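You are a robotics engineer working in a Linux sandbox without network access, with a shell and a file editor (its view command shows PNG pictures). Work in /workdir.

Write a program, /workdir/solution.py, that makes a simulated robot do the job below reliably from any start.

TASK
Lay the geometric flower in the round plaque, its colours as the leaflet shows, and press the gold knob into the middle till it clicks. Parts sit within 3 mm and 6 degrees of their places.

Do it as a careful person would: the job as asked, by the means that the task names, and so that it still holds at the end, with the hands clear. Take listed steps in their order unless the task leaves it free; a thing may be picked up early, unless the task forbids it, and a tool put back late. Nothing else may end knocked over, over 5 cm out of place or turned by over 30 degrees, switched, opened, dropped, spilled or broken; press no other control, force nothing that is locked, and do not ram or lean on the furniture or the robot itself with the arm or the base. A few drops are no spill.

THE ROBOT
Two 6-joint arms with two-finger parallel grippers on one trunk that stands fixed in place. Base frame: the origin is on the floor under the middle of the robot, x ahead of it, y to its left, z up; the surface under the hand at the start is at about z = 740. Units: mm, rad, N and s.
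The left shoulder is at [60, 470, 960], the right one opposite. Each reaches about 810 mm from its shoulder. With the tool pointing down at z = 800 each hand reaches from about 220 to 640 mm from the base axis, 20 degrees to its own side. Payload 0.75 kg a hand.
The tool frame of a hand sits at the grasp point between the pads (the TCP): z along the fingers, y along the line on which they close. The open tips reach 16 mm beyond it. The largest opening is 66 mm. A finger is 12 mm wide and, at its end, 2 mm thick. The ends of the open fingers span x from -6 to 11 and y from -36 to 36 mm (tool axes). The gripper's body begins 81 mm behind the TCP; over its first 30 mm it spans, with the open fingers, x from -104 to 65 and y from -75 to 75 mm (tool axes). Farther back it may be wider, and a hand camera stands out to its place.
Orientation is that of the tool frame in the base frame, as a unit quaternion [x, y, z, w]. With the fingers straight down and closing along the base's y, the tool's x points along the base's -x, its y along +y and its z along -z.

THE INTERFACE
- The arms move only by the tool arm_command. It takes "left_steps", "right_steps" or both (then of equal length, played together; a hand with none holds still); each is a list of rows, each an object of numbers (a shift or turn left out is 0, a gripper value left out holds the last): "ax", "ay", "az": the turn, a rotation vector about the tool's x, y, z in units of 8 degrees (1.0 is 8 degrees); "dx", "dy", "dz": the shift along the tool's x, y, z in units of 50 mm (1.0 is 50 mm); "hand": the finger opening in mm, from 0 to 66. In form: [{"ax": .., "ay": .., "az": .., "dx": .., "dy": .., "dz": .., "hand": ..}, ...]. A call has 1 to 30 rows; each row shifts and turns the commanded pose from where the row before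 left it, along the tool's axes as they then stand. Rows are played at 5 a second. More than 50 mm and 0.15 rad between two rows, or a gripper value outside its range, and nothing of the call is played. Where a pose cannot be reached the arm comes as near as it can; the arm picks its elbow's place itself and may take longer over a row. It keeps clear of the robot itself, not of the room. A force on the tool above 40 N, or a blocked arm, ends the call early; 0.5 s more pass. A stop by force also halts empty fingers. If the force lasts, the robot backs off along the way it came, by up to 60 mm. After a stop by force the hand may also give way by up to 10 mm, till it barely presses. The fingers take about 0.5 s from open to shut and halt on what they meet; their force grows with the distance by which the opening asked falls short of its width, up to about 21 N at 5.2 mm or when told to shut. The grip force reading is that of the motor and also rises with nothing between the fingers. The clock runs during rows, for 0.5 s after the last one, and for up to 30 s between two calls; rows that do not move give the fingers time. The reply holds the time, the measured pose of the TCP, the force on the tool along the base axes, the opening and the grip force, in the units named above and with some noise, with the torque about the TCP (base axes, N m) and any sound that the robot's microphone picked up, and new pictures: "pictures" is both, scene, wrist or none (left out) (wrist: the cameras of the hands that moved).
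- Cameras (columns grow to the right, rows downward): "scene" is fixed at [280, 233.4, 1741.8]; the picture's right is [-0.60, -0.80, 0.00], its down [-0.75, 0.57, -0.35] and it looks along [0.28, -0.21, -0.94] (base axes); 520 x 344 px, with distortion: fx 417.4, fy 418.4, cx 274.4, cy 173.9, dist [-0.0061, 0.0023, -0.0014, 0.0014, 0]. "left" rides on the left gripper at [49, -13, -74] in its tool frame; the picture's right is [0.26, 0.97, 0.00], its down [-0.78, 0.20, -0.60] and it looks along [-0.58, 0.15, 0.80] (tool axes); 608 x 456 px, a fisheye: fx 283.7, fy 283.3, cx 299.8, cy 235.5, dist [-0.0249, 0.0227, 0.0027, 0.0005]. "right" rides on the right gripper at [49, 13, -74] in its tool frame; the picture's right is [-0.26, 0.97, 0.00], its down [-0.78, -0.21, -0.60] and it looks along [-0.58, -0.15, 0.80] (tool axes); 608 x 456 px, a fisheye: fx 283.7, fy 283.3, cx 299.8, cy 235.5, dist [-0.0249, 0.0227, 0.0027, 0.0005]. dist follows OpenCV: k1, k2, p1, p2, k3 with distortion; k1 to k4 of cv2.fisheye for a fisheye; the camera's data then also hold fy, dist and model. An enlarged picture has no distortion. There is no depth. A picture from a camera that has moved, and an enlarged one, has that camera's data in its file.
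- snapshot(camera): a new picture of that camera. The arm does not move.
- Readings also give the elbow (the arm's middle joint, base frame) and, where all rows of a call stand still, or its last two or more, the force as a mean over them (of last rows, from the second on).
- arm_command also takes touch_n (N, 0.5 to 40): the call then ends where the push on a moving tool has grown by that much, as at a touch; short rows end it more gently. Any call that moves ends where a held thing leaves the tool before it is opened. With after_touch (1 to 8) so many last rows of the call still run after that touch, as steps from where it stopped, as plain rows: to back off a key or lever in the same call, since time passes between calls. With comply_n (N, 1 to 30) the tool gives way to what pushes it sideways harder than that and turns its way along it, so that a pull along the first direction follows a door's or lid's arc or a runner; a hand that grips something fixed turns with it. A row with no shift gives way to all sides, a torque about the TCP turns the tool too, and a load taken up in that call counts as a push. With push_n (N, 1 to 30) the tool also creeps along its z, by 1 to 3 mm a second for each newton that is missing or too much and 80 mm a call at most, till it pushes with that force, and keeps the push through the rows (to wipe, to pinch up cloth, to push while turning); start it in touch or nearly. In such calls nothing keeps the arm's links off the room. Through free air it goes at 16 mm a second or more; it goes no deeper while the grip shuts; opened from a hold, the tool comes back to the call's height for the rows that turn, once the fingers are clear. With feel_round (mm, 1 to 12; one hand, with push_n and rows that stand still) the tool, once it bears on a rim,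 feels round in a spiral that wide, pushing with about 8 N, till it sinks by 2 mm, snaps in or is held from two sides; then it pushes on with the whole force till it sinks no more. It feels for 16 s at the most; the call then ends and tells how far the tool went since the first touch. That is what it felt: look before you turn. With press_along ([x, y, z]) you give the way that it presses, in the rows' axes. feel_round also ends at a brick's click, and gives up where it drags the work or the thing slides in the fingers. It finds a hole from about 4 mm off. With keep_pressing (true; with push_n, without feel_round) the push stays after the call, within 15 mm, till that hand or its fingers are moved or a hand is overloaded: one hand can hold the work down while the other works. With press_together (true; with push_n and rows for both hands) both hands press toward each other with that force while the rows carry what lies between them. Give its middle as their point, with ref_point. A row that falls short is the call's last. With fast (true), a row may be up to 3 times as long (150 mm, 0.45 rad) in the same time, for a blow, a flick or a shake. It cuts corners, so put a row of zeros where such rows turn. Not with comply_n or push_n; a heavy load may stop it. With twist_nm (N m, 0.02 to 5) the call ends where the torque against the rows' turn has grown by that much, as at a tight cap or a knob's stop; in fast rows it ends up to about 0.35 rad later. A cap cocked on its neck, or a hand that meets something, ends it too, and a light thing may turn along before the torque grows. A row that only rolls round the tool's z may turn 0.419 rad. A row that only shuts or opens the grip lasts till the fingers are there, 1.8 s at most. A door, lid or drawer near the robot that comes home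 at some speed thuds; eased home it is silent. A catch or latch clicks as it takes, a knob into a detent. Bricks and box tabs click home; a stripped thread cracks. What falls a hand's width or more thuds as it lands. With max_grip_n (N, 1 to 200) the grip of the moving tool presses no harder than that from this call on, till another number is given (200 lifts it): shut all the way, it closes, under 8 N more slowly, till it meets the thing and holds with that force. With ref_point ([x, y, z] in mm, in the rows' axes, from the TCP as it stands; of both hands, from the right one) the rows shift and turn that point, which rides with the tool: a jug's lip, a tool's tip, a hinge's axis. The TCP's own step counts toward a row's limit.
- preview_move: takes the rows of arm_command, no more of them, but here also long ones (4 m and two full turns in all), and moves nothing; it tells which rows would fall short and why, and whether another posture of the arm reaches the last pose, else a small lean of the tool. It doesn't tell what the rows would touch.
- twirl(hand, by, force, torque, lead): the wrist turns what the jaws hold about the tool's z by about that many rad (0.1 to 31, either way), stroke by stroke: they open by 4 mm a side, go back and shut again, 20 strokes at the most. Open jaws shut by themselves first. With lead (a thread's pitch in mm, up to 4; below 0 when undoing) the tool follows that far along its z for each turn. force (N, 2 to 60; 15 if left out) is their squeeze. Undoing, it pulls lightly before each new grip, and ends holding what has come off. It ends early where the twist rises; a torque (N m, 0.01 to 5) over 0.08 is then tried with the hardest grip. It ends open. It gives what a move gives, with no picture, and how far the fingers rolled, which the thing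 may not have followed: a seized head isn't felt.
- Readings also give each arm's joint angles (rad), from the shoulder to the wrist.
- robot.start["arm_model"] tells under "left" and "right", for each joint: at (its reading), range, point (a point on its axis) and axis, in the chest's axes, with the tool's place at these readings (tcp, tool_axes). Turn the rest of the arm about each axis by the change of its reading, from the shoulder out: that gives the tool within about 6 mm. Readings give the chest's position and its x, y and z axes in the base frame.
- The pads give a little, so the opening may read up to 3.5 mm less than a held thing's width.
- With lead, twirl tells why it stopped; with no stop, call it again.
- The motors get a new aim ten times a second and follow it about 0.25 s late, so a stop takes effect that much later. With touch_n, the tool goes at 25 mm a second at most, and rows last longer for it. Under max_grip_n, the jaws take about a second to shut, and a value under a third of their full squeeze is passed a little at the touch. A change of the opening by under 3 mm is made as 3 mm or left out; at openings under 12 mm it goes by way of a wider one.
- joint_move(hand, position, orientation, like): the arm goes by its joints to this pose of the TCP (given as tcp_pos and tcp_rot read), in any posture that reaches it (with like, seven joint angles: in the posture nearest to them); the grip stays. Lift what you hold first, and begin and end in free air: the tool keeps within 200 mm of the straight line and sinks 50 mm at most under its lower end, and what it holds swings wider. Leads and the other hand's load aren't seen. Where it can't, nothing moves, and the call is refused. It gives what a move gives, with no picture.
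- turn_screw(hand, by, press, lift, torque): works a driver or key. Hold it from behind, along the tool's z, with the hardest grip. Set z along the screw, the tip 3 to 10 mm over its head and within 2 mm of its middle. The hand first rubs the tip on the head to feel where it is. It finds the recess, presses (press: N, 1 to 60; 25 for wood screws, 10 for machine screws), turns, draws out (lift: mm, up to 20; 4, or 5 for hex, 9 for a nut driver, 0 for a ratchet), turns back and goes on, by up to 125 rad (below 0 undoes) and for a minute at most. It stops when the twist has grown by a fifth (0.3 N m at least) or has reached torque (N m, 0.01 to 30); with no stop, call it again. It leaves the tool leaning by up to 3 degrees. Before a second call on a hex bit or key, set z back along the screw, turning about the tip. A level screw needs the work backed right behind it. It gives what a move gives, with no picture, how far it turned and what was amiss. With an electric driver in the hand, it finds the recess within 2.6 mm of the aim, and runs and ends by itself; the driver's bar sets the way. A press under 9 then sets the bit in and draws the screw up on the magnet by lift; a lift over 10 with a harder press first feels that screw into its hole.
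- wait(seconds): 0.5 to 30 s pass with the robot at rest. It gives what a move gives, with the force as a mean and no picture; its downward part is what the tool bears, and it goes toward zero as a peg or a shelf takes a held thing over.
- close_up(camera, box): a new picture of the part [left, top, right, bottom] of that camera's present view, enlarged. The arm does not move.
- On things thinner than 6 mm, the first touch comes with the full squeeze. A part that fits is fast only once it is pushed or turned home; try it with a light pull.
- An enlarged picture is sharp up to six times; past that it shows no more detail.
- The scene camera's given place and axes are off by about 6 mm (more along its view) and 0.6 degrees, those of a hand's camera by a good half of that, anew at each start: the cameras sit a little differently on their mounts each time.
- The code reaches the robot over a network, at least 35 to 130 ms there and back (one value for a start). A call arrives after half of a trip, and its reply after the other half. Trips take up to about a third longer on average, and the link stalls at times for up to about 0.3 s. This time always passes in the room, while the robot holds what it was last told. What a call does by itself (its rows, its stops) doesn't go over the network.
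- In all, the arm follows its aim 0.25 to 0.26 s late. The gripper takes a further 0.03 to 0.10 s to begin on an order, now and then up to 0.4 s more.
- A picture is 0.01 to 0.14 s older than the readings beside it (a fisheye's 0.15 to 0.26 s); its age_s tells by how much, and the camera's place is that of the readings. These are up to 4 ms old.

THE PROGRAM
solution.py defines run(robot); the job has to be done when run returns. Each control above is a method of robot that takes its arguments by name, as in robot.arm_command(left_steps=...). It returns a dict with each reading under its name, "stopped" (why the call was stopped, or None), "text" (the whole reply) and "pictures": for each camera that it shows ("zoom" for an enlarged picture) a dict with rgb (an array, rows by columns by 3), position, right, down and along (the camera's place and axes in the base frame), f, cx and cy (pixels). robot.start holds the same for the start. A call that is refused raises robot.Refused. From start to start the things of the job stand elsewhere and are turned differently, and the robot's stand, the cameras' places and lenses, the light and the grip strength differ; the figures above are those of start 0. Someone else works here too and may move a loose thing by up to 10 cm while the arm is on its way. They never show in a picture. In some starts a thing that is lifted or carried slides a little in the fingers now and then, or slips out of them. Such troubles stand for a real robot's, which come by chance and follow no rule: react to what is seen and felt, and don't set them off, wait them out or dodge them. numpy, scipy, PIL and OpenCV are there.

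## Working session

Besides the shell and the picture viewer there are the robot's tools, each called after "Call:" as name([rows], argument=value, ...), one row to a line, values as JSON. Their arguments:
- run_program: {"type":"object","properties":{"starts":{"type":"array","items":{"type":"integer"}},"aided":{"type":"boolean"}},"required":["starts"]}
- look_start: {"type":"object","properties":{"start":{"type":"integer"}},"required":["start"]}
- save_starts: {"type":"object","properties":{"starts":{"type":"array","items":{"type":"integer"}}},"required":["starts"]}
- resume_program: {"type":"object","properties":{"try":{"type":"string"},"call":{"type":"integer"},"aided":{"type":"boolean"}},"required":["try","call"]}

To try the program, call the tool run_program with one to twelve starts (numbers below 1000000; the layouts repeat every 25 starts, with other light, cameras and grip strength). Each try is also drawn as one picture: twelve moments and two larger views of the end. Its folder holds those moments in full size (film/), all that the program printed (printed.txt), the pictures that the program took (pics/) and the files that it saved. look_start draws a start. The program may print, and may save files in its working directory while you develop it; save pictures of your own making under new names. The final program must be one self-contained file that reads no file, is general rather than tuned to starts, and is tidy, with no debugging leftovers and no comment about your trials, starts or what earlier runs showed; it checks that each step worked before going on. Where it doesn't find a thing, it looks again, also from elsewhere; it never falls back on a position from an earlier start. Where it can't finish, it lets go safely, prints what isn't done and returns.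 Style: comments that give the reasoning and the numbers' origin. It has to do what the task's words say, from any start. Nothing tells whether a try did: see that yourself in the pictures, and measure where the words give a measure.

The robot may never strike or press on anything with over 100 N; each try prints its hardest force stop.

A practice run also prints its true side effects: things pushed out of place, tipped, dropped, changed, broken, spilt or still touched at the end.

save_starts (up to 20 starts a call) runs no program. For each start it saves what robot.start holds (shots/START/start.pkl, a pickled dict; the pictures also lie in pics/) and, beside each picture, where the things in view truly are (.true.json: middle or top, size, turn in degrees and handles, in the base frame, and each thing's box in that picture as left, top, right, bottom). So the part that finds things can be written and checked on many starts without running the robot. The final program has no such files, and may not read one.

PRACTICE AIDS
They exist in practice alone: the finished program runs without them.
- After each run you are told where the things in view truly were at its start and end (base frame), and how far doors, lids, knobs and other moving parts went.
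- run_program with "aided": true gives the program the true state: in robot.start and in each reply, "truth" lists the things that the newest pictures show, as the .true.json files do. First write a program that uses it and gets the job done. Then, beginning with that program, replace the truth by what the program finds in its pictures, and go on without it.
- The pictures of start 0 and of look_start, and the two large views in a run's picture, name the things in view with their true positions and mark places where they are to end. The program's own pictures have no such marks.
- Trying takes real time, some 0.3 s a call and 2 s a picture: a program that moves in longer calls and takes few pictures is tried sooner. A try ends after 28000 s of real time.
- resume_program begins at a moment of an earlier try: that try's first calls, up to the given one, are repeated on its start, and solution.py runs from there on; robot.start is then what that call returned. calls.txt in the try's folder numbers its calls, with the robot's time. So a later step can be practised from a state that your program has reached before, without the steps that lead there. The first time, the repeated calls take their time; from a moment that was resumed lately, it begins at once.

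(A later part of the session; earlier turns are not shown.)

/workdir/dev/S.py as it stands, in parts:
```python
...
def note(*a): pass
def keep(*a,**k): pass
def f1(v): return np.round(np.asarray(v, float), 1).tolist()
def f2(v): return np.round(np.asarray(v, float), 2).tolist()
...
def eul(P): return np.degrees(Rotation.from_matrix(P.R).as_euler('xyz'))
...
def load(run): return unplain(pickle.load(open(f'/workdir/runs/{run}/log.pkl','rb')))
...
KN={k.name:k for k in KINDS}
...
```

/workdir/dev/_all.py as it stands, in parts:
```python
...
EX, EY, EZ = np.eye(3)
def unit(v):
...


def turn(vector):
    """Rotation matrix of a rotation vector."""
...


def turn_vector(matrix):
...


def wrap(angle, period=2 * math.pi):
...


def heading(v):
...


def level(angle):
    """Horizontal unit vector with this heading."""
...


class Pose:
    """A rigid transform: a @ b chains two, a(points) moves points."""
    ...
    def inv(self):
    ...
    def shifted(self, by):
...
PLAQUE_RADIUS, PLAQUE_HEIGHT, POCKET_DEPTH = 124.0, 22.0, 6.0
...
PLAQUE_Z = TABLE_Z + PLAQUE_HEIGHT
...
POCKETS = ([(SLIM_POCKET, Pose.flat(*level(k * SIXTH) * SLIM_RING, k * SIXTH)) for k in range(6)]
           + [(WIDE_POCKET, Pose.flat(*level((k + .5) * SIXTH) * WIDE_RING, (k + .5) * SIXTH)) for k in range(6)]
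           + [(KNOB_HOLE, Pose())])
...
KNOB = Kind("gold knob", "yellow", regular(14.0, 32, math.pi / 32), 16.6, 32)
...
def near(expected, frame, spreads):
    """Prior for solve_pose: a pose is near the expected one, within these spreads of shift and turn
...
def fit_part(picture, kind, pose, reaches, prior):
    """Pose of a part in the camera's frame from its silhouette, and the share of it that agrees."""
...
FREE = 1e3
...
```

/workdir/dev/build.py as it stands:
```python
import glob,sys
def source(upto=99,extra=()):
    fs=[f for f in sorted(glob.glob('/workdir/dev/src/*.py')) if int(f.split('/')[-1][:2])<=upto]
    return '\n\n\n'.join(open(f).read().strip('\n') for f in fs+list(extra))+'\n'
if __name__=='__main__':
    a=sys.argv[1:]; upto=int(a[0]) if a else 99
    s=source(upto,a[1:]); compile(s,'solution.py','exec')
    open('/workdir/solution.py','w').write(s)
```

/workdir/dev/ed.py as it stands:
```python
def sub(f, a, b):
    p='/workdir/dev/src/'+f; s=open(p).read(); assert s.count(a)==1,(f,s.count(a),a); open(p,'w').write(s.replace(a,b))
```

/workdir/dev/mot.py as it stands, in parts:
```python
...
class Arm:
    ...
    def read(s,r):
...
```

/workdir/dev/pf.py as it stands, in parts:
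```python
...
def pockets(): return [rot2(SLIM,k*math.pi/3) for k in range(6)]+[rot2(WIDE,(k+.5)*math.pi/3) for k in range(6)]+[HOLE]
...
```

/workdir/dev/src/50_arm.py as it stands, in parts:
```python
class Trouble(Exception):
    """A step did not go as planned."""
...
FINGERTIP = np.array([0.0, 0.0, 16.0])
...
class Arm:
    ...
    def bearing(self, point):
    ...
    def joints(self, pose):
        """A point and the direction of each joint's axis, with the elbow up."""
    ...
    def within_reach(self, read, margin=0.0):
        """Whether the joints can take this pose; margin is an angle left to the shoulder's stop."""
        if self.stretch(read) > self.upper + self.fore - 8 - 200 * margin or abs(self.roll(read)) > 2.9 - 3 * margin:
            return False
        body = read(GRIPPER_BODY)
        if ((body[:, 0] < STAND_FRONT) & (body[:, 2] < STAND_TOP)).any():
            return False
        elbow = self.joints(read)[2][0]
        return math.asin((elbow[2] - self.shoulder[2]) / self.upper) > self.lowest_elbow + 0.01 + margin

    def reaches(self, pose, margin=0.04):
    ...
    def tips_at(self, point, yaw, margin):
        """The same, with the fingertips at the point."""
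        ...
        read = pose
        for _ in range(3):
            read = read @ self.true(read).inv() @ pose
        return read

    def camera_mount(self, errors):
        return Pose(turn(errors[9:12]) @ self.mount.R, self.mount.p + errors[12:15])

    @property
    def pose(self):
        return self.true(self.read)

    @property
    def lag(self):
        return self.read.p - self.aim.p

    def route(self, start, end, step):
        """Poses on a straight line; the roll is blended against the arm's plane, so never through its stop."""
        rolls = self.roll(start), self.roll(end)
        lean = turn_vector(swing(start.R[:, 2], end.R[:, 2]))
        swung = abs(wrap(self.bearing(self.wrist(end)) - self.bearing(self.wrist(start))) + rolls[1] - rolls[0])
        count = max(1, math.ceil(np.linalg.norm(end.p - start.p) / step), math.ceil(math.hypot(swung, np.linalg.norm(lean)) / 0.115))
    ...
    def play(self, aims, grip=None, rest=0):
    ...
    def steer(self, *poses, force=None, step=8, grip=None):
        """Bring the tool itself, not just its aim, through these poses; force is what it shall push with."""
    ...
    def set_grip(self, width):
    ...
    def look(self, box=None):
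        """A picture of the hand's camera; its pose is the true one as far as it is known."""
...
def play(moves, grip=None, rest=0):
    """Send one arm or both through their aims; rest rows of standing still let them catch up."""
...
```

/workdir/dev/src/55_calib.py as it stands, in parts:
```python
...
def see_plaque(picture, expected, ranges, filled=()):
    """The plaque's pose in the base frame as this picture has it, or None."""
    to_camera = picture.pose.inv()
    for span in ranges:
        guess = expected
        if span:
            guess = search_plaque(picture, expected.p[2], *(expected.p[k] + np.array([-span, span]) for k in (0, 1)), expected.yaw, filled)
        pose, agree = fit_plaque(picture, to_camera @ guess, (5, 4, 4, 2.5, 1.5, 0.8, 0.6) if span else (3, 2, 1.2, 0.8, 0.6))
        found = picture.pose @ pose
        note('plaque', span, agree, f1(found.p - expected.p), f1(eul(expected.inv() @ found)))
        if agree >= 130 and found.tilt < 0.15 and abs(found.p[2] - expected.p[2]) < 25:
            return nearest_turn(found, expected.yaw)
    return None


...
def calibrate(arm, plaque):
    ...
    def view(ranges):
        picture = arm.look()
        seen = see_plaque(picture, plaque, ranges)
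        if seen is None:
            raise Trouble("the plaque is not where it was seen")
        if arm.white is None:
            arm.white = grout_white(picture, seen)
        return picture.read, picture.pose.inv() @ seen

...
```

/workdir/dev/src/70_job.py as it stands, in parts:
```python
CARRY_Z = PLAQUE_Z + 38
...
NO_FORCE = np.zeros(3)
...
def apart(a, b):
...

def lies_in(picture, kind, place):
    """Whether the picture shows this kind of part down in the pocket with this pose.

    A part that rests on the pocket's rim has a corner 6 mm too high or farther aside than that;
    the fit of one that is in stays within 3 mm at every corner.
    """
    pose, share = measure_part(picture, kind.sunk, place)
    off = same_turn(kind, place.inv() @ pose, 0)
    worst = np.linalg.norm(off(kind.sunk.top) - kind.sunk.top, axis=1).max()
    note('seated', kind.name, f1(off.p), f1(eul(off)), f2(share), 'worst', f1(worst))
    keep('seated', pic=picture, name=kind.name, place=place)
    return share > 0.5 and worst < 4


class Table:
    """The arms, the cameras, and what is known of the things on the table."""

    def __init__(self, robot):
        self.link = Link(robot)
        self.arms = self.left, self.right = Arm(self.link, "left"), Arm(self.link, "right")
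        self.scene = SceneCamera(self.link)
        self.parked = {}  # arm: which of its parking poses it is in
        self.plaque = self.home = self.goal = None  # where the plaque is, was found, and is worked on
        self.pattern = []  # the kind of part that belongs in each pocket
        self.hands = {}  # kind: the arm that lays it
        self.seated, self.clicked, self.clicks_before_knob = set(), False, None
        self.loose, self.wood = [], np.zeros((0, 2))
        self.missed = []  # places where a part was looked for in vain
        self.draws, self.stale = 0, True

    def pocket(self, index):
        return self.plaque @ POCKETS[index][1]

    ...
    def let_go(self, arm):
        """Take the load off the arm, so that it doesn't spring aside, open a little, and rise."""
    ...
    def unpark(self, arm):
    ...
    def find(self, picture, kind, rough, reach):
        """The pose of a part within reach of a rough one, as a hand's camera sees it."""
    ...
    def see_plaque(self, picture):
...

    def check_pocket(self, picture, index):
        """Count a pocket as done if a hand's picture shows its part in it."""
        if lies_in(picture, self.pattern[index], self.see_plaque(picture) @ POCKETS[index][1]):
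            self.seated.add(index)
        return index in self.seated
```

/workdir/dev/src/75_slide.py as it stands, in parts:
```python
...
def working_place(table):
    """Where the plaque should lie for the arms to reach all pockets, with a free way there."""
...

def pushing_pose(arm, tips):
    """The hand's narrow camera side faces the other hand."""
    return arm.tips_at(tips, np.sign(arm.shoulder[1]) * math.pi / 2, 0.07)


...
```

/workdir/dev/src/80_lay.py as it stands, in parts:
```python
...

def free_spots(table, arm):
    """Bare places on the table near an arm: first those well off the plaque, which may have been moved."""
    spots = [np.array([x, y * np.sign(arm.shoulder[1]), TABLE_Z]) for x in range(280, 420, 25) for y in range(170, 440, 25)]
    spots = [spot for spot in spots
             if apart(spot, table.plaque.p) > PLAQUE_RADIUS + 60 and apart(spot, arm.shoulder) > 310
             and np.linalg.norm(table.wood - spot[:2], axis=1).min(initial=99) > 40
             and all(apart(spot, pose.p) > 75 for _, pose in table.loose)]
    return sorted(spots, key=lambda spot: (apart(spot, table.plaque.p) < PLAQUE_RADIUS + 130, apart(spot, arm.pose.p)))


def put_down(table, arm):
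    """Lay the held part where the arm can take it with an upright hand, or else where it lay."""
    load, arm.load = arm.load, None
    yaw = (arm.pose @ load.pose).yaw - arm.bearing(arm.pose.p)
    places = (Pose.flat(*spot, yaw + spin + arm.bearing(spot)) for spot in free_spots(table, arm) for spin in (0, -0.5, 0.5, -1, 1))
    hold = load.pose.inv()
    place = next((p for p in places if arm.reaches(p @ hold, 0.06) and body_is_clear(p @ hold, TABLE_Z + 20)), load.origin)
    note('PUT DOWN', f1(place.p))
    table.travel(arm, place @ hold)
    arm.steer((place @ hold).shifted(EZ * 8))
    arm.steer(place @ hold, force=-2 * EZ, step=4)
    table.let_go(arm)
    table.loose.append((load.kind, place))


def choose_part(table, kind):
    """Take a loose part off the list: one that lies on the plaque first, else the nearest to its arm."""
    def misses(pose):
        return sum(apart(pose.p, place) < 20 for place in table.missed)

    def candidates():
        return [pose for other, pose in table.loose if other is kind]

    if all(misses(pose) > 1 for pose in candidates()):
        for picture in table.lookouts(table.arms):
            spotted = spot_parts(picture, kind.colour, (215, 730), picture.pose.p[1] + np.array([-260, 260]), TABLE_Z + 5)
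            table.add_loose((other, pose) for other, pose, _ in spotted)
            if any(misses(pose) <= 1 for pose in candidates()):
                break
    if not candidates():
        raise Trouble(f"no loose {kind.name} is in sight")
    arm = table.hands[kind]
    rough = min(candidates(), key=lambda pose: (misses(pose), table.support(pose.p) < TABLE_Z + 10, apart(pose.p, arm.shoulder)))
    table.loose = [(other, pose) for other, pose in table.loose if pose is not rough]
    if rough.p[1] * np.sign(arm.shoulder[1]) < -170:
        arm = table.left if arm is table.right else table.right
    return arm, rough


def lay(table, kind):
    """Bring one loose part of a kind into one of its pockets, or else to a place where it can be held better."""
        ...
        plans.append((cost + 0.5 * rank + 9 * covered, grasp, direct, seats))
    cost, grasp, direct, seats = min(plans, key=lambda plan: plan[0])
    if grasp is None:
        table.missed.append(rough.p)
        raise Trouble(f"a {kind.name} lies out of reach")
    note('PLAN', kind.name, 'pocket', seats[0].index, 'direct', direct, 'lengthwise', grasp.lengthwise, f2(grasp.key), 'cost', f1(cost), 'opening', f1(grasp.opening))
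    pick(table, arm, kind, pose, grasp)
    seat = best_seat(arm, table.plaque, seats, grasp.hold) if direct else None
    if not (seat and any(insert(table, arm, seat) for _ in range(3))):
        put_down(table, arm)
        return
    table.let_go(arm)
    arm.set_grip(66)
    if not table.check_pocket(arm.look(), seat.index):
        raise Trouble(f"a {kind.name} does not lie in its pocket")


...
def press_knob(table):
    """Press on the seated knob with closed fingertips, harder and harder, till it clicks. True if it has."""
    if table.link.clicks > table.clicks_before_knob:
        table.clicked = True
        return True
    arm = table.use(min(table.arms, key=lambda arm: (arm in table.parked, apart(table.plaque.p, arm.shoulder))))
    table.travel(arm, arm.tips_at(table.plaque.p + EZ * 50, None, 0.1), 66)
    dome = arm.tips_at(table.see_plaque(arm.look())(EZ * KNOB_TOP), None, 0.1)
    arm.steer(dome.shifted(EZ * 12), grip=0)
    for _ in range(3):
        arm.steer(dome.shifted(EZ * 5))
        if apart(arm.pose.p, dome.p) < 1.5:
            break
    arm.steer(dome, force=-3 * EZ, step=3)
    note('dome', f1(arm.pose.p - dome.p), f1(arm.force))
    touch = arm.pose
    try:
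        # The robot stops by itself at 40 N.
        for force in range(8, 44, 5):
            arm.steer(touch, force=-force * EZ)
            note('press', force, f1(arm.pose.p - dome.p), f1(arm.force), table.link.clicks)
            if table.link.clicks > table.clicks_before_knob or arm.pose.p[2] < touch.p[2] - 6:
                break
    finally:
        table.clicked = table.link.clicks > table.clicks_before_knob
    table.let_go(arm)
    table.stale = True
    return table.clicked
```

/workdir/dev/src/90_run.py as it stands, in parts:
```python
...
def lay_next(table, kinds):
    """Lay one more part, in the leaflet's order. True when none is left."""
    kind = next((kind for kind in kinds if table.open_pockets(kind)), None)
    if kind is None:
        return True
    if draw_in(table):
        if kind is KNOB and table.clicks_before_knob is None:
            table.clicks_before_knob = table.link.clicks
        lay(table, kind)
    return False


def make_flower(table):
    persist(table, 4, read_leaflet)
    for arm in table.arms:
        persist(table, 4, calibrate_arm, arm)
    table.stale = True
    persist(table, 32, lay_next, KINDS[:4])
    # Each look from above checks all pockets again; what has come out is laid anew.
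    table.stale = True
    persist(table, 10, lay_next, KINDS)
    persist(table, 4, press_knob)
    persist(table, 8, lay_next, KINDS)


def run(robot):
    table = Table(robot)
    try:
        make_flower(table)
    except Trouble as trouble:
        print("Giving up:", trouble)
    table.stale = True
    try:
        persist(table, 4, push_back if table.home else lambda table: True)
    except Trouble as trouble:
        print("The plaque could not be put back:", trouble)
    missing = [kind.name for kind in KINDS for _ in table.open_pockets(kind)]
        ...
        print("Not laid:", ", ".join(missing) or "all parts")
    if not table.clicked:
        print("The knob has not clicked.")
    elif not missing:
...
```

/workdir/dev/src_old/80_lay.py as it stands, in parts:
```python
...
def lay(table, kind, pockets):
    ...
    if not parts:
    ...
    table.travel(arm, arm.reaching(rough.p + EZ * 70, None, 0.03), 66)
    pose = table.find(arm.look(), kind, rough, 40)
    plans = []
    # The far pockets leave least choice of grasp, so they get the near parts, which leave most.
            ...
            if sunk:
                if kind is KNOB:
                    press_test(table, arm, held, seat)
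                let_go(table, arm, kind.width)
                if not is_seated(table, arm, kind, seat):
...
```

```bash
cd /workdir/dev; python3 - <<'E'
from ed import sub
s=open('src/70_job.py').read()
a=s.index('def lies_in('); b=s.index('class Table:')
s=s[:a]+'''def lies_in(picture, kind, place):
    """Whether the picture shows this kind of part lying level in the pocket with this pose.

    A part in its pocket is within 0.5 mm and 1.5 degrees; the limits leave room for the fit's own error.
    """
    to_camera = picture.pose.inv()
    start = to_camera @ place
    # From afar, a blurred edge passes for a change of distance; that is taken out again along the view.
    loose = 0.7 * (np.linalg.norm(start.p) / 150) ** 2
    prior = near(start, to_camera.R, (FREE, FREE, loose, 0.002, 0.002, 0.1 if kind.round else FREE))
    pose, share = fit_part(picture, kind.sunk, start, (4, 3, 2, 1.2, 0.7, 0.5), prior)
    off, view = start.inv() @ pose, start.inv().p
    aside = np.linalg.norm(off.p - view * off.p[2] / view[2])
    note('seated', kind.name, f1(off.p), f1(eul(off)[2]), f2(share), 'aside', f1(aside))
    keep('seated', pic=picture, name=kind.name, place=place)
    return share > 0.55 and aside < 2.5 and (kind.round or abs(off.yaw) < 0.06)


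'''+s[b:]
a=s.index('    def check_pocket(')
s=s[:a].rstrip('\n')+'\n'
open('src/70_job.py','w').write(s)
sub('55_calib.py','''        if agree >= 130 and found''','''        if agree >= (130 if span else 95) and found''')
sub('50_arm.py','''        elbow = self.joints(read)[2][0]
        return math.asin(''','''        _, (_, across), (elbow, _), (_, forearm), (_, wrist_axis), (_, fingers) = self.joints(read)
        # With the fingers in line with the forearm, two of the wrist's joints fall together.
        bend, spin = math.atan2(np.cross(forearm, fingers) @ across, forearm @ fingers), heading(wrist_axis @ read.R[:, [1, 0]])
        if not 0.2 + margin < bend < 2.0 or abs(spin) > 3.0 - 3 * margin:
            return False
        return math.asin(''')
sub('80_lay.py','for spin in (0, -0.5, 0.5, -1, 1))','for spin in SPINS)')
sub('80_lay.py','def free_spots(','SPINS = sorted(np.arange(-6, 7) * 0.5, key=abs)\n\n\ndef free_spots(')
sub('80_lay.py','if arm.reaches(p @ hold, 0.06) and','if arm.reaches(p @ hold, 0.1) and')
sub('80_lay.py','''    picture = arm.look()
    if any(apart(rough.p, table.pocket(k).p) < 15 and table.check_pocket(picture, k) for k in pockets):
        return
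    pose = table.find(picture, kind, rough, 40)
''','''    pose = table.find(arm.look(), kind, rough, 40)
''')
sub('80_lay.py','''    table.let_go(arm)
    arm.set_grip(66)
    if not table.check_pocket(arm.look(), seat.index):
        raise Trouble(f"a {kind.name} does not lie in its pocket")
''','''    table.let_go(arm)
    if not table.clicked:
        check_seat(table, arm, kind, seat)
    table.seated.add(seat.index)
''')
sub('80_lay.py','''def choose_part(''','''def check_seat(table, arm, kind, seat):
    """Look at a laid part slantwise and across its length, as that shows an end left on the rim."""
    place = table.plaque @ seat.place
    yaws = sorted((place.yaw - math.pi / 2, place.yaw + math.pi / 2), key=lambda yaw: abs(wrap(yaw - arm.bearing(place.p))))
    table.travel(arm, arm.tips_at(place.p - 45 * level(yaws[0]) + EZ * (CARRY_Z - PLAQUE_Z), yaws[0], 0.03), 66)
    picture = arm.look()
    if not lies_in(picture, kind, table.see_plaque(picture) @ seat.place):
        raise Trouble(f"a {kind.name} does not lie in its pocket")


def choose_part(''')
sub('80_lay.py','''    if table.link.clicks > table.clicks_before_knob:
        table.clicked = True
        return True
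''','''    if table.clicked:
        return True
''')
sub('80_lay.py','''    try:
        # The robot stops by itself at 40 N.
        for force in range(8, 44, 5):
            arm.steer(touch, force=-force * EZ)
            note('press', force, f1(arm.pose.p - dome.p), f1(arm.force), table.link.clicks)
            if table.link.clicks > table.clicks_before_knob or arm.pose.p[2] < touch.p[2] - 6:
                break
    finally:
        table.clicked = table.link.clicks > table.clicks_before_knob
''','''    # The robot stops by itself at 40 N. Fingers that sink by 8 mm have slid off the dome.
    for force in range(8, 44, 5):
        arm.steer(touch, force=-force * EZ)
        note('press', force, f1(arm.pose.p - dome.p), f1(arm.force), table.link.clicks)
        if table.clicked or arm.pose.p[2] < touch.p[2] - 8:
            break
''')
sub('70_job.py','''        self.seated, self.clicked, self.clicks_before_knob = set(), False, None
''','''        self.seated, self.clicks_before_knob = set(), math.inf
''')
sub('70_job.py','''    def pocket(self''','''    @property
    def clicked(self):
        """Whether a click was heard since the knob came to its hole."""
        return self.link.clicks > self.clicks_before_knob

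    def pocket(self''')
sub('80_lay.py','''    if not (seat and any(''','''    if kind is KNOB:
        table.clicks_before_knob = table.link.clicks
    if not (seat and any(''')
sub('80_lay.py','''    if not table.clicked:
        check_seat''','''    if not (kind is KNOB and table.clicked):
        check_seat''')
sub('90_run.py','''    if draw_in(table):
        if kind is KNOB and table.clicks_before_knob is None:
            table.clicks_before_knob = table.link.clicks
        lay(table, kind)
''','''    if draw_in(table):
        lay(table, kind)
''')
sub('90_run.py','32, lay_next','36, lay_next')
s=open('src/75_slide.py').read()
a=s.index('def pushing_pose(')
s=s[:a]+'''def pushing_pose(arm, tips, resting):
    """For drawing, the hands turn their narrow camera sides to each other; for pushing, the cameras face the plaque."""
    return arm.tips_at(tips, np.sign(arm.shoulder[1]) * (1.1 if resting else 0.1), 0.06)


def set_fingers(table, spots, resting):
    """Lower each hand's closed fingertips at its spot in the plaque's frame: onto a pocket's floor, or half way down the rim."""
    plaque = table.plaque
    for arm, spot in zip(table.arms, spots):
        table.unpark(arm)
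        table.travel(arm, pushing_pose(arm, plaque(spot) + EZ * 50, resting), grip=66)
    for arm, spot in zip(table.arms, spots):
        arm.steer(pushing_pose(arm, plaque(spot) + EZ * 28, resting))
        seen = table.see_plaque(arm.look())
        if apart(seen.p, plaque.p) > 20:
            raise Trouble("the plaque has been moved")
        top = pushing_pose(arm, seen(spot), resting)
        arm.steer(top.shifted(EZ * 16), grip=0)
        if resting:
            arm.steer(top.shifted(-EZ * POCKET_DEPTH), force=-3 * EZ, step=5)
        else:
            arm.steer(top.shifted(-EZ * PLAQUE_HEIGHT / 2), force=NO_FORCE, step=5)
        note('fingers', f1(arm.pose.p - top.p), f1(arm.lag), f1(math.degrees(math.pi - arm.pose.tilt)))
        if arm.pose.p[2] > top.p[2] - 3:
            raise Trouble("the fingers came down on the plaque's top")


def slide(table, goal, resting):
    """Move the plaque to a goal with both hands' fingertips, against its friction of about 15 N.

    One arm alone is too soft across its plane for that; two brace each other. They still trail by
    centimetres, so each stroke adds what is missing. It ends early if a finger rides up or an arm is held back.
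    """
    arms = table.arms

    def tips():
        return np.array([arm.pose(FINGERTIP) for arm in arms])

    starts = tips()
    ways = (goal @ table.plaque.inv())(starts) - starts
    ways += (10 if resting else 28) * unit(ways)  # the room between the fingers and what they push on
    length = np.linalg.norm(ways, axis=1).max()
    leans = [pushing_pose(arm, start, resting).R for arm, start in zip(arms, starts)]
    for count in range(int(length / 15) + 6):
        now = tips()
        done = ((now - starts) * ways).sum() / (ways * ways).sum() * length
        note('slide', f1(done), f1(now), [(f1(a.lag), f1(a.force)) for a in arms])
        if done > length - 3 or max(np.linalg.norm(arm.lag) for arm in arms) > 62 or (now - starts)[:, 2].max() > 7:
            break
        wanted = starts + ways * min(1, (done + 25) / length)
        # The plaque fixes the distance between the hands, so they are moved as one rigid body.
        spin = wrap(heading(wanted[0] - wanted[1]) - heading(now[0] - now[1]))
        strokes = (wanted - now).mean(0) + 0.5 * spin * np.cross(EZ, now - now.mean(0))
        # The first pull lifts resting fingers by 2 mm; to press them down any further would only add friction.
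        strokes[:, 2] = -1.0 * (count < 2) if resting else 0.7 * (wanted - now)[:, 2]
        moves = {}
        for k, arm in enumerate(arms):
            lean = pushing_pose(arm, wanted[k], resting).R
            change, leans[k] = turn_vector(lean @ leans[k].T), lean
            moves[arm] = [Pose(turn(s * change) @ arm.aim.R, arm.aim(FINGERTIP) + s * strokes[k]) @ Pose(p=-FINGERTIP)
                          for s in (1 / 3, 2 / 3, 1)]
        play(moves, rest=2)
    # The load is taken off before the fingers rise, or they would spring forward.
    play({arm: arm.route(arm.aim, arm.read.shifted(-3 * unit(way)), 15) for arm, way in zip(arms, ways)}, rest=2)
    play({arm: [arm.aim.shifted(EZ * z) for z in (15, 30, 45, 60)] for arm in arms})
    table.stale = True


def draw_in(table):
    """Draw the plaque to its working place by two empty outer pockets. True once it is there, or as near as it gets."""
    plaque = table.plaque
    if not table.drawn:
        table.home, table.goal = plaque, working_place(table)
    travel = table.goal.p - plaque.p
    spots = [POCKETS[k][1]([8, 0, 0]) for k in range(6, 12) if k not in table.seated]
    pairs = [(a, b) for a in spots for b in spots if (plaque(a) - plaque(b))[1] > 150]
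    note('DRAW', f1(plaque.p), f1(math.degrees(plaque.yaw)), 'goal', f1(table.goal.p), f1(math.degrees(table.goal.yaw)))
    there = np.linalg.norm(travel) < 15 + 10 * table.drawn and abs(wrap(plaque.yaw - table.goal.yaw)) < 0.3
    if there or not pairs or table.draws >= 6:
        return True
    table.draws += 1

    def cost(pair):
        """The arms pull best side by side and at about 530 mm from their shoulders."""
        points = plaque(pair) + travel / 2
        return sum(abs(apart(p, arm.shoulder) - 530) for p, arm in zip(points, table.arms)) + 0.3 * np.ptp(points[:, 0])

    set_fingers(table, min(pairs, key=cost), True)
    table.drawn += 1
    slide(table, table.goal, True)
    return False


def push_back(table):
    """Push the plaque back to where it was found. True once it is there."""
    travel = table.home.p - table.plaque.p
    note('BACK', f1(table.plaque.p), f1(math.degrees(table.plaque.yaw)), 'home', f1(table.home.p), f1(math.degrees(table.home.yaw)))
    if np.linalg.norm(travel) < 28:
        return True
    # At 50 degrees to each side the fingers cradle the disc, and each arm pushes along its stiff plane.
    behind = math.pi + np.clip(0.6 * heading(travel), -0.3, 0.3) - table.plaque.yaw
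    set_fingers(table, [(PLAQUE_RADIUS + 14) * level(behind + side) for side in (-0.87, 0.87)], False)
    slide(table, table.plaque.shifted(travel), False)
    return False
'''
open('src/75_slide.py','w').write(s)
sub('70_job.py','self.draws, self.stale = 0, True','self.draws, self.drawn, self.stale = 0, 0, True')
E
cat > d3.py <<'E'
from S import *
import S
out=[]
S.note=lambda *a: out.append(a)
for run in ('019_start4','019_start10','017_start13'):
    for e in load(run):
        if e['tag']=='seated':
            ok=lies_in(e['pic'],KN[e['name']],e['place']); a=out[-1]
            if not ok or a[4]<0.7 or a[6]>1.3: print(run,e['n'],'scene' if not e['pic'].fisheye else 'wrist',ok,*a[1:])
print(len(out))
E
python3 d3.py; cat g1.py
```

```text
019_start4 488 wrist True blue petal [-1.0, -0.0, -0.8] -0.1 0.92 aside 1.4
019_start4 541 wrist True green petal [-1.0, 0.2, -0.7] 0.7 0.9 aside 1.4
017_start13 434 wrist False gold knob [0.0, 0.1, -0.2] -2.0 0.55 aside 0.1
126
from S import *
class R0: pass
from collections import Counter
C=Counter()
for n in range(20):
    r=R0(); r.start=pickle.load(open(f'/workdir/shots/{n}/start.pkl','rb'))
    arms={s:Arm(r,s) for s in ('left','right')}
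    T=truth_of(n); parts=[]
    for x in T:
        if x['name'] in KN:
            k=KN[x['name']]; P=Pose.flat(*x['centre'][:2],x['centre'][2]-8.3,math.radians(x['yaw']))
            if k.turns==1: P=P@Pose(p=[7.9,0,0])
            parts.append((k,P))
    plaque=Pose.flat(362,-15,762,math.radians([x for x in T if x['name']=='round plaque'][0]['yaw']))
    o=''; t0=time.time(); left=list(parts)
    for kind,idx in ((YELLOW,[0,2,4]),(TEAL,[1,3,5]),(BLUE,[6,8,10]),(GREEN,[7,9,11]),(KNOB,[12])):
        arm=arms['right' if kind.turns==1 else 'left']
        for P in sorted([p for k,p in left if k is kind],key=lambda p:np.linalg.norm(p.p-arm.shoulder)):
            left=[(k,p) for k,p in left if p is not P]
            seats=[s for i in idx for s in all_seats(kind,i)]
            g,direct,cost=choose_grasp(arm,kind,P,left,plaque,seats)
            d=np.linalg.norm((P.p-arm.shoulder)[:2])
            if g is None: o+=f' NONE({d:.0f},{math.degrees(wrap(P.yaw-arm.bearing(P.p),math.pi)):.0f})'; C['none']+=1; idx=idx[1:] or idx; continue
            if direct:
                s=best_seat(arm,plaque,seats,g.hold); idx=[i for i in idx if i!=s.index]
            else: idx=idx[1:] or idx
            tag='D' if direct else 'L' if g.lengthwise else 'R'; C[tag]+=1
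            room=finger_room(P@g.approach,g.opening,left)
            o+=f' {tag}{math.degrees(g.key[1]):.0f}/{cost:.1f}'+(f'!{room:.0f}' if room<3 else '')
    print(n,o,round(time.time()-t0,1))
print(C)
```

```bash
cd /workdir/dev; python3 - <<'E'
from ed import sub
sub('70_job.py','return share > 0.55 and','return share > (0.35 if kind.round else 0.55) and')
E
python3 g1.py | tail -8; cat > und.py <<'E'
import ast,builtins,sys
src=open('/workdir/solution.py').read(); t=ast.parse(src)
names={n.id for n in ast.walk(t) if isinstance(n,ast.Name) and isinstance(n.ctx,ast.Load)}
stored={n.id for n in ast.walk(t) if isinstance(n,ast.Name) and isinstance(n.ctx,ast.Store)}
funcs={n.name for n in ast.walk(t) if isinstance(n,(ast.FunctionDef,ast.ClassDef))}
defs=stored|funcs|{n.name for n in ast.walk(t) if isinstance(n,ast.ExceptHandler)}|{a.arg for n in ast.walk(t) if isinstance(n,ast.arguments) for a in n.args+[x for x in (n.vararg,n.kwarg) if x]}|{(a.asname or a.name) for n in ast.walk(t) if isinstance(n,(ast.Import,ast.ImportFrom)) for a in n.names}|set(dir(builtins))
attrs={n.attr for n in ast.walk(t) if isinstance(n,ast.Attribute) and isinstance(n.ctx,ast.Load)}
sattrs={n.attr for n in ast.walk(t) if isinstance(n,ast.Attribute) and isinstance(n.ctx,ast.Store)}
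own={n.attr for n in ast.walk(t) if isinstance(n,ast.Attribute) and isinstance(n.value,ast.Name) and n.value.id in('self','table','arm','kind','seat','grasp','picture','load')}
print('undefined',names-defs,'| unknown attrs',own-sattrs-funcs,'| unused',sorted(x for x in (funcs|stored|sattrs)-names-attrs if not x.startswith('_')))
E
python3 build.py 99 dbg.py; python3 und.py
```

```text
13  D0/0.0 D8/0.1 D-16/0.7 D0/0.0 D0/0.0 D-12/0.1 D0/0.0 D0/0.0 D-16/0.2 D0/0.0 D-8/2.2 D-20/0.4 D24/0.7 0.6
14  D0/0.0 D0/0.0 D12/0.1 D0/0.0 D0/0.0 D12/0.1 D0/0.0 D0/0.0 L-24/6.7 D0/0.0 D-8/0.1 D-16/3.3 D20/0.4 1.4
15  D0/0.0 D0/0.0 D-12/0.1 D0/0.0 D-8/0.1 D8/1.2 D0/0.0 D0/0.0 D-28/0.8 D0/0.0 D0/0.0 D-16/0.2 D16/0.3 0.3
16  D0/0.0 D0/0.0 D-12/0.1 D0/0.0 D0/0.0 D-12/0.1 D-8/0.1 D0/0.0 D-16/0.2 D0/0.0 D-4/1.6 R20/3.4 D24/0.5 0.9
17  D0/0.0 D0/0.0 D12/0.1 D0/0.0 D0/0.0 D-12/0.1 D0/0.0 D4/0.0 D-20/0.4 D0/0.0 D-4/0.0 L28/6.9 D0/0.0 0.8
18  D0/0.0 D0/0.0 D16/0.2 D0/0.0 D0/0.0 D-12/0.1 D-8/0.1 D12/0.2 L32/7.3 D0/0.0 D-8/0.1 D-8/2.4 D0/0.0 1.1
19  D0/0.0 D0/0.0 D-12/0.1 D0/0.0 D0/0.0 D-20/0.4 D0/0.0 D0/0.0 D-16/3.2 D0/0.0 D-8/0.1 D-8/0.3 D20/0.4 0.7
Counter({'D': 247, 'R': 9, 'L': 4})
undefined set() | unknown attrs set() | unused ['truth']
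```

Call:
run_program(starts=[4,10,3,8])

```text
start 4: the program ran to its end; ended at 1125 s after 696 calls; force stops 3, the hardest at 40 N; side effects: none; picture: runs/020_start4/film.png
truly, at the start (base frame, mm): round plaque middle [488.0, -53.0, 751.0], turned 1.0 degrees; yellow petal middle [478.0, 269.0, 754.0], turned 7.0 degrees; teal petal middle [478.0, 205.0, 754.0], turned -5.0 degrees; yellow petal middle [587.0, 310.0, 754.0], turned -110.0 degrees; teal petal middle [478.0, 141.0, 754.0], turned 3.0 degrees; yellow petal middle [569.0, 117.0, 754.0], turned -3.0 degrees; teal petal middle [551.0, 209.0, 754.0], turned -63.0 degrees; blue petal middle [503.0, -251.0, 754.0], turned 7.0 degrees; green petal middle [503.0, -315.0, 754.0], turned 175.0 degrees; blue petal middle [638.0, -247.0, 754.0], turned 44.0 degrees; green petal middle [670.0, -411.0, 753.0], turned 92.0 degrees; blue petal middle [581.0, -418.0, 754.0], turned -126.0 degrees; green petal middle [458.0, -404.0, 754.0], turned -71.0 degrees; gold knob middle [640.0, 108.0, 756.0], turned 145.0 degrees; wide petal board middle [548.0, -315.0, 743.0], turned -90.0 degrees; slim petal board middle [548.0, 205.0, 743.0], turned -90.0 degrees
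truly, at the end (base frame, mm): round plaque middle [462.0, -46.0, 751.0], turned -8.0 degrees; yellow petal middle [430.0, -86.0, 765.0], turned -129.0 degrees; teal petal middle [481.0, -94.0, 765.0], turned -70.0 degrees; yellow petal middle [513.0, -53.0, 765.0], turned 173.0 degrees; teal petal middle [412.0, -38.0, 765.0], turned -9.0 degrees; yellow petal middle [443.0, 3.0, 765.0], turned 111.0 degrees; teal petal middle [494.0, -5.0, 765.0], turned 51.0 degrees; blue petal middle [543.0, -14.0, 765.0], turned 21.0 degrees; green petal middle [530.0, -100.0, 765.0], turned -39.0 degrees; blue petal middle [449.0, -132.0, 765.0], turned -98.0 degrees; green petal middle [381.0, -78.0, 765.0], turned -159.0 degrees; blue petal middle [394.0, 8.0, 765.0], turned 141.0 degrees; green petal middle [475.0, 41.0, 765.0], turned 82.0 degrees; gold knob middle [462.0, -46.0, 767.0], turned -66.0 degrees; wide petal board middle [547.0, -315.0, 743.0], turned -90.0 degrees
Looking again: a gold knob does not lie in its pocket
   STOPPED 629 stopped in row 4 (left hand): the force on the tool passed its limit a
Looking again: stopped in row 4 (left hand): the force on the tool passed its limit at 40 N (the readings are from after the stop); the commanded pose is now the measured one
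   STOPPED 655 stopped in row 4 (left hand): the force on the tool passed its limit a
Looking again: stopped in row 4 (left hand): the force on the tool passed its limit at 40 N (the readings are from after the stop); the commanded pose is now the measured one
   STOPPED 684 stopped in row 5 (left hand): the force on the tool passed its limit a
Looking again: stopped in row 5 (left hand): the force on the tool passed its limit at 40 N (the readings are from after the stop); the commanded pose is now the measured one
The flower is laid and the knob has clicked.
calls 696 t 1123.4

start 10: the program ran to its end; ended at 1241 s after 841 calls; force stops 0; side effects: none; picture: runs/020_start10/film.png
truly, at the start (base frame, mm): round plaque middle [558.0, 45.0, 751.0], turned -93.0 degrees; yellow petal middle [477.0, 364.0, 754.0], turned 9.0 degrees; teal petal middle [478.0, 300.0, 754.0], turned -3.0 degrees; yellow petal middle [546.0, 363.0, 754.0], turned -100.0 degrees; teal petal middle [480.0, 236.0, 754.0], turned 5.0 degrees; yellow petal middle [626.0, 223.0, 754.0], turned 122.0 degrees; teal petal middle [564.0, 302.0, 754.0], turned 6.0 degrees; blue petal middle [503.0, -151.0, 754.0], turned 7.0 degrees; green petal middle [514.0, -284.0, 754.0], turned 175.0 degrees; blue petal middle [657.0, -173.0, 754.0], turned 111.0 degrees; green petal middle [436.0, -320.0, 753.0], turned -168.0 degrees; blue petal middle [629.0, -328.0, 752.0], turned 163.0 degrees; green petal middle [490.0, -207.0, 754.0], turned 170.0 degrees; gold knob middle [629.0, 314.0, 756.0], turned 175.0 degrees; wide petal board middle [548.0, -215.0, 743.0], turned -90.0 degrees; slim petal board middle [548.0, 301.0, 743.0], turned -88.0 degrees
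truly, at the end (base frame, mm): round plaque middle [566.0, 44.0, 751.0], turned -92.0 degrees; yellow petal middle [563.0, -9.0, 765.0], turned -93.0 degrees; teal petal middle [610.0, 16.0, 764.0], turned -34.0 degrees; yellow petal middle [611.0, 68.0, 765.0], turned -152.0 degrees; teal petal middle [519.0, 19.0, 765.0], turned 28.0 degrees; yellow petal middle [521.0, 72.0, 764.0], turned -32.0 degrees; teal petal middle [568.0, 95.0, 765.0], turned -92.0 degrees; blue petal middle [478.0, 47.0, 765.0], turned 178.0 degrees; green petal middle [653.0, 40.0, 765.0], turned -2.0 degrees; blue petal middle [613.0, 118.0, 765.0], turned 58.0 degrees; green petal middle [525.0, 122.0, 765.0], turned 118.0 degrees; blue petal middle [606.0, -34.0, 765.0], turned -63.0 degrees; green petal middle [518.0, -31.0, 765.0], turned -122.0 degrees; gold knob middle [397.0, 267.0, 750.0], turned -120.0 degrees; slim petal board middle [548.0, 301.0, 743.0], turned -88.0 degrees
Looking again: a gold knob does not lie in its pocket
Looking again: a hand fell short of its way
Looking again: a gold knob does not lie in its pocket
Looking again: a gold knob is not where it was seen
Looking again: a gold knob is not where it was seen
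Looking again: a gold knob is not where it was seen
Looking again: a gold knob is not where it was seen
Looking again: a finger came down on something beside a gold knob
Looking again: a gold knob does not lie in its pocket
Giving up: a gold knob does not lie in its pocket
Not laid: gold knob
The knob has not clicked.
calls 841 t 1239.4

start 3: the program ran to its end; ended at 1481 s after 1047 calls; force stops 1, the hardest at 40 N; side effects: none; picture: runs/020_start3/film.png
truly, at the start (base frame, mm): round plaque middle [558.0, -5.0, 751.0], turned -90.0 degrees; yellow petal middle [463.0, 347.0, 754.0], turned -38.0 degrees; teal petal middle [478.0, 255.0, 754.0], turned -5.0 degrees; yellow petal middle [533.0, 342.0, 754.0], turned 108.0 degrees; teal petal middle [488.0, 165.0, 754.0], turned 14.0 degrees; yellow petal middle [583.0, 173.0, 754.0], turned -88.0 degrees; teal petal middle [586.0, 295.0, 754.0], turned -105.0 degrees; blue petal middle [669.0, -324.0, 753.0], turned 149.0 degrees; green petal middle [433.0, -377.0, 752.0], turned 98.0 degrees; blue petal middle [621.0, -190.0, 754.0], turned -158.0 degrees; green petal middle [496.0, -265.0, 754.0], turned 18.0 degrees; blue petal middle [582.0, -378.0, 752.0], turned 68.0 degrees; green petal middle [494.0, -172.0, 754.0], turned 22.0 degrees; gold knob middle [644.0, 362.0, 755.0], turned -53.0 degrees; wide petal board middle [548.0, -265.0, 743.0], turned -90.0 degrees; slim petal board middle [548.0, 255.0, 743.0], turned -90.0 degrees
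truly, at the end (base frame, mm): round plaque middle [568.0, -6.0, 751.0], turned -88.0 degrees; yellow petal middle [570.0, -58.0, 764.0], turned 92.0 degrees; teal petal middle [566.0, 46.0, 764.0], turned -88.0 degrees; yellow petal middle [612.0, 22.0, 765.0], turned 33.0 degrees; teal petal middle [614.0, -31.0, 765.0], turned -28.0 degrees; yellow petal middle [522.0, 19.0, 764.0], turned -27.0 degrees; teal petal middle [524.0, -33.0, 765.0], turned 32.0 degrees; blue petal middle [669.0, -324.0, 753.0], turned 149.0 degrees; green petal middle [433.0, -377.0, 752.0], turned 98.0 degrees; blue petal middle [621.0, -190.0, 754.0], turned -158.0 degrees; green petal middle [496.0, -265.0, 754.0], turned 18.0 degrees; blue petal middle [609.0, 71.0, 765.0], turned 62.0 degrees; green petal middle [494.0, -172.0, 754.0], turned 22.0 degrees; gold knob middle [644.0, 362.0, 755.0], turned -53.0 degrees
   STOPPED 155 stopped in row 5 (left hand): the held thing left the tool; the comman
Looking again: stopped in row 5 (left hand): the held thing left the tool; the commanded pose is now the measured one
Looking again: a yellow petal is not where it was seen
Looking again: a yellow petal is not where it was seen
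Looking again: a yellow petal is not where it was seen
Looking again: a yellow petal is not where it was seen
Looking again: a yellow petal is not where it was seen
Looking again: a yellow petal is not where it was seen
Looking again: a yellow petal is not where it was seen
Looking again: a yellow petal is not where it was seen
Looking again: a yellow petal is not where it was seen
Looking again: a yellow petal is not where it was seen
Looking again: a yellow petal is not where it was seen
Looking again: a yellow petal is not where it was seen
Looking again: a yellow petal is not where it was seen
Looking again: a yellow petal is not where it was seen
Looking again: a yellow petal is not where it was seen
Looking again: a yellow petal is not where it was seen
Looking again: a yellow petal is not where it was seen
Looking again: a yellow petal is not where it was seen
Looking again: a yellow petal is not where it was seen
Looking again: a yellow petal is not where it was seen
Looking again: a yellow petal is not where it was seen
Looking again: a yellow petal is not where it was seen
Looking again: a yellow petal is not where it was seen
Looking again: a yellow petal is not where it was seen
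Looking again: a yellow petal is not where it was seen
   STOPPED 807 stopped in row 4 (left hand): the held thing left the tool; the comman
Looking again: stopped in row 4 (left hand): the held thing left the tool; the commanded pose is now the measured one
Looking again: a teal petal is not where it was seen
Giving up: a teal petal is not where it was seen
   STOPPED 1001 stopped in row 4 (right hand): the force on the tool passed its limit 
Looking again: stopped in row 4 (right hand): the force on the tool passed its limit at 40 N (the readings are from after the stop); the commanded pose is now the measured one
Not laid: blue petal, blue petal, green petal, green petal, green petal, gold knob
The knob has not clicked.
calls 1047 t 1479.0

start 8: the program ran to its end; ended at 985 s after 627 calls; force stops 4, the hardest at 40 N; side effects: none; picture: runs/020_start8/film.png
truly, at the start (base frame, mm): round plaque middle [583.0, -59.0, 751.0], turned 96.0 degrees; yellow petal middle [528.0, 269.0, 754.0], turned 7.0 degrees; teal petal middle [528.0, 205.0, 754.0], turned -5.0 degrees; yellow petal middle [614.0, 269.0, 754.0], turned -8.0 degrees; teal petal middle [528.0, 141.0, 754.0], turned 3.0 degrees; yellow petal middle [682.0, 111.0, 754.0], turned -18.0 degrees; teal petal middle [656.0, 186.0, 754.0], turned 156.0 degrees; blue petal middle [477.0, -415.0, 753.0], turned -118.0 degrees; green petal middle [587.0, -421.0, 753.0], turned -13.0 degrees; blue petal middle [592.0, -239.0, 754.0], turned 99.0 degrees; green petal middle [629.0, -333.0, 754.0], turned 74.0 degrees; blue petal middle [673.0, -426.0, 752.0], turned -178.0 degrees; green petal middle [507.0, -233.0, 754.0], turned 11.0 degrees; gold knob middle [681.0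, 290.0, 756.0], turned 43.0 degrees; wide petal board middle [598.0, -315.0, 743.0], turned -90.0 degrees
truly, at the end (base frame, mm): round plaque middle [590.0, -56.0, 751.0], turned 93.0 degrees; yellow petal middle [592.0, -108.0, 765.0], turned -88.0 degrees; teal petal middle [635.0, -80.0, 765.0], turned -28.0 degrees; yellow petal middle [633.0, -28.0, 765.0], turned -146.0 degrees; teal petal middle [546.0, -84.0, 765.0], turned -147.0 degrees; yellow petal middle [544.0, -33.0, 765.0], turned -27.0 degrees; teal petal middle [587.0, -5.0, 765.0], turned 93.0 degrees; blue petal middle [630.0, 21.0, 765.0], turned 63.0 degrees; green petal middle [543.0, 16.0, 765.0], turned 123.0 degrees; blue petal middle [637.0, -129.0, 765.0], turned -57.0 degrees; green petal middle [550.0, -134.0, 765.0], turned -117.0 degrees; blue petal middle [503.0, -61.0, 765.0], turned -177.0 degrees; green petal middle [677.0, -52.0, 765.0], turned 3.0 degrees; gold knob middle [590.0, -56.0, 767.0], turned -20.0 degrees; slim petal board middle [600.0, 205.0, 743.0], turned -90.0 degrees; wide petal board middle [598.0, -315.0, 743.0], turned -90.0 degrees
Looking again: a blue petal is not where it was seen
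Looking again: a blue petal is not where it was seen
   STOPPED 463 stopped in row 1 (left hand): the force on the tool passed its limit a
Looking again: stopped in row 1 (left hand): the force on the tool passed its limit at 40 N (the readings are from after the stop); the commanded pose is now the measured one
   STOPPED 545 stopped in row 4 (left hand): the force on the tool passed its limit a
Looking again: stopped in row 4 (left hand): the force on the tool passed its limit at 40 N (the readings are from after the stop); the commanded pose is now the measured one
   STOPPED 571 stopped in row 4 (left hand): the force on the tool passed its limit a
Looking again: stopped in row 4 (left hand): the force on the tool passed its limit at 40 N (the readings are from after the stop); the commanded pose is now the measured one
   STOPPED 597 stopped in row 4 (left hand): the force on the tool passed its limit a
Looking again: stopped in row 4 (left hand): the force on the tool passed its limit at 40 N (the readings are from after the stop); the commanded pose is now the measured one
The plaque could not be put back: stopped in row 4 (left hand): the force on the tool passed its limit at 40 N (the readings are from after the stop); the commanded pose is now the measured one
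The flower is laid and the knob has clicked.
calls 627 t 984.7
```

```bash
cd /workdir/runs; for r in 020_start4 020_start8 020_start10; do echo == $r; sed -n '/BACK/,$p' $r/notes.txt | grep -E "BACK|fingers|slide|STOP" | cut -c1-175 | head -13; done
```

```text
== 020_start4
615 BACK [362.7, -13.4, 762.0] 2.9 home [481.9, -58.5, 762.0] 2.3
623 fingers [0.3, -0.4, -11.0] [1.0, -4.2, 5.8] 0.2
627 fingers [0.8, -0.1, -11.0] [3.4, 2.6, 6.1] 0.2
627 slide 0.0 [[298.4, 109.6, 750.6], [252.0, -96.8, 751.6]] [([1.0, -4.2, 5.8], [0.1, -1.7, 2.1]), ([3.4, 2.6, 6.1], [1.4, 0.6, 0.8])]
628 slide 13.4 [[308.8, 107.3, 748.2], [265.7, -106.4, 748.5]] [([-11.7, 1.9, 3.6], [-12.5, 13.5, 12.1]), ([-5.8, 1.9, 2.9], [-4.6, -4.7, 3.6])]
629 STOPPED stopped in row 4 (left hand): the force on the tool passed its limit at 40 N (the readings are from after the stop); the commanded pose is now the measured one
641 BACK [372.6, -20.1, 762.0] 1.0 home [481.9, -58.5, 762.0] 2.3
649 fingers [0.6, -0.6, -10.6] [2.1, -4.8, 5.5] 0.1
653 fingers [0.3, 1.1, -10.8] [-1.7, 3.9, 4.7] 0.3
653 slide 0.0 [[306.9, 102.0, 750.7], [262.8, -103.7, 751.8]] [([2.1, -4.8, 5.5], [1.0, -0.3, 1.8]), ([-1.7, 3.9, 4.7], [0.6, 1.2, 1.4])]
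654 slide 13.4 [[317.2, 101.0, 747.3], [277.0, -113.6, 748.8]] [([-10.8, 1.9, 2.3], [-13.1, 15.4, 10.9]), ([-10.7, 2.4, 1.6], [-5.3, -4.4, 3.9])]
655 STOPPED stopped in row 4 (left hand): the force on the tool passed its limit at 40 N (the readings are from after the stop); the commanded pose is now the measured one
667 BACK [380.7, -25.1, 762.0] -0.4 home [481.9, -58.5, 762.0] 2.3
== 020_start8
524 BACK [360.4, -11.5, 762.0] 37.1 home [588.6, -44.2, 762.0] 35.6
532 fingers [1.0, 1.1, -10.9] [5.9, 0.5, 5.2] 0.2
536 fingers [1.1, -0.1, -11.1] [4.9, 1.9, 1.7] 0.2
536 slide 0.0 [[280.7, 101.6, 751.2], [261.7, -110.5, 751.2]] [([5.9, 0.5, 5.2], [1.1, -0.6, 1.2]), ([4.9, 1.9, 1.7], [0.5, 0.2, 1.7])]
537 slide 18.1 [[299.9, 100.4, 748.7], [278.3, -115.4, 749.5]] [([0.2, 2.5, 2.7], [-2.5, 3.8, 3.1]), ([-3.6, 0.9, 0.1], [-5.6, -5.1, 4.8])]
538 slide 33.6 [[314.3, 97.9, 748.8], [294.4, -118.2, 749.5]] [([-9.5, 2.7, 1.2], [-8.6, 9.8, 5.5]), ([-13.1, 1.7, -1.0], [-10.0, -7.7, 6.1])]
539 slide 61.1 [[341.4, 95.0, 749.4], [322.0, -121.0, 749.8]] [([-7.3, 2.2, 0.0], [-8.4, 8.8, 1.6]), ([-11.0, 1.7, -2.0], [-10.7, -6.9, 5.3])]
540 slide 86.1 [[365.3, 91.8, 750.1], [347.7, -124.7, 750.0]] [([-8.3, 2.5, -0.5], [-8.7, 7.8, 1.5]), ([-10.6, 1.9, -2.8], [-9.5, -5.7, 3.0])]
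541 slide 113.0 [[391.4, 87.4, 751.2], [374.7, -129.0, 750.9]] [([-7.6, 1.7, -0.2], [-8.6, 8.6, 2.1]), ([-8.3, 1.5, -2.8], [-9.3, -4.8, 2.2])]
542 slide 138.3 [[417.3, 83.9, 751.6], [398.8, -131.9, 752.0]] [([-7.2, 1.3, 0.1], [-11.2, 10.0, 2.7]), ([-8.6, 2.0, -1.9], [-10.5, -7.0, 4.6])]
543 slide 163.2 [[443.5, 81.5, 751.6], [422.3, -134.1, 752.1]] [([-6.2, 2.3, 0.4], [-13.0, 12.5, 6.2]), ([-9.9, 3.6, -1.3], [-13.6, -9.2, 7.9])]
544 slide 190.1 [[471.4, 79.0, 752.1], [448.1, -136.6, 752.0]] [([-2.6, 4.5, 1.0], [-13.4, 13.6, 3.9]), ([-9.5, 6.1, -0.9], [-12.9, -7.2, 7.5])]
545 STOPPED stopped in row 4 (left hand): the force on the tool passed its limit at 40 N (the readings are from after the stop); the commanded pose is now the measured one
== 020_start10
805 BACK [363.2, 19.8, 762.0] 27.0 home [565.9, 48.5, 762.0] 27.8
813 fingers [1.3, -0.6, -11.4] [2.1, -0.6, -1.5] 0.1
817 fingers [0.4, -1.3, -11.2] [3.8, 1.6, 4.2] 0.1
817 slide 0.0 [[264.9, 116.6, 750.7], [281.9, -93.9, 751.6]] [([2.1, -0.6, -1.5], [-0.2, 0.6, 1.8]), ([3.8, 1.6, 4.2], [0.9, 0.9, 1.0])]
818 slide 14.1 [[276.8, 122.5, 748.1], [297.6, -93.0, 748.7]] [([-10.7, 1.5, -4.1], [-6.0, 5.2, 3.3]), ([-5.3, -0.7, 1.4], [-6.2, -7.4, 3.8])]
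819 slide 36.6 [[300.9, 125.1, 748.6], [318.1, -91.1, 749.0]] [([-12.4, 1.6, -5.4], [-8.1, 7.5, 4.1]), ([-8.8, -0.8, -0.3], [-7.7, -8.5, 3.4])]
820 slide 62.3 [[327.1, 128.4, 748.8], [342.9, -87.9, 749.1]] [([-11.1, 1.7, -6.6], [-7.2, 5.6, 0.7]), ([-9.0, -0.5, -2.0], [-8.9, -9.5, 4.1])]
821 slide 87.1 [[350.5, 131.0, 749.6], [368.8, -84.8, 750.0]] [([-12.1, 0.9, -7.2], [-8.2, 5.2, 2.0]), ([-8.4, -1.0, -2.7], [-9.8, -9.2, 1.1])]
822 slide 111.9 [[375.7, 134.7, 751.1], [392.8, -81.2, 751.4]] [([-11.9, 0.4, -6.5], [-9.5, 7.2, 2.6]), ([-9.0, -1.5, -2.4], [-9.6, -9.6, 0.0])]
823 slide 138.0 [[401.1, 137.9, 751.3], [419.1, -78.2, 751.5]] [([-11.2, -0.5, -6.0], [-9.1, 5.6, 2.3]), ([-7.6, -2.4, -2.4], [-9.7, -9.8, 1.8])]
824 slide 163.3 [[425.4, 141.3, 751.7], [445.1, -74.2, 751.8]] [([-11.8, -1.6, -5.2], [-10.3, 5.9, 4.8]), ([-6.3, -3.0, -2.2], [-10.8, -10.0, 2.8])]
825 slide 188.8 [[449.5, 144.5, 751.5], [471.4, -70.6, 752.1]] [([-12.9, -2.9, -4.7], [-13.6, 8.6, 7.1]), ([-4.3, -3.8, -1.7], [-12.4, -12.2, 3.4])]
826 slide 214.5 [[474.6, 147.6, 751.3], [497.3, -67.6, 751.8]] [([-13.6, -4.5, -4.3], [-15.7, 7.9, 8.5]), ([-1.9, -5.3, -1.6], [-13.4, -12.7, 3.5])]
```

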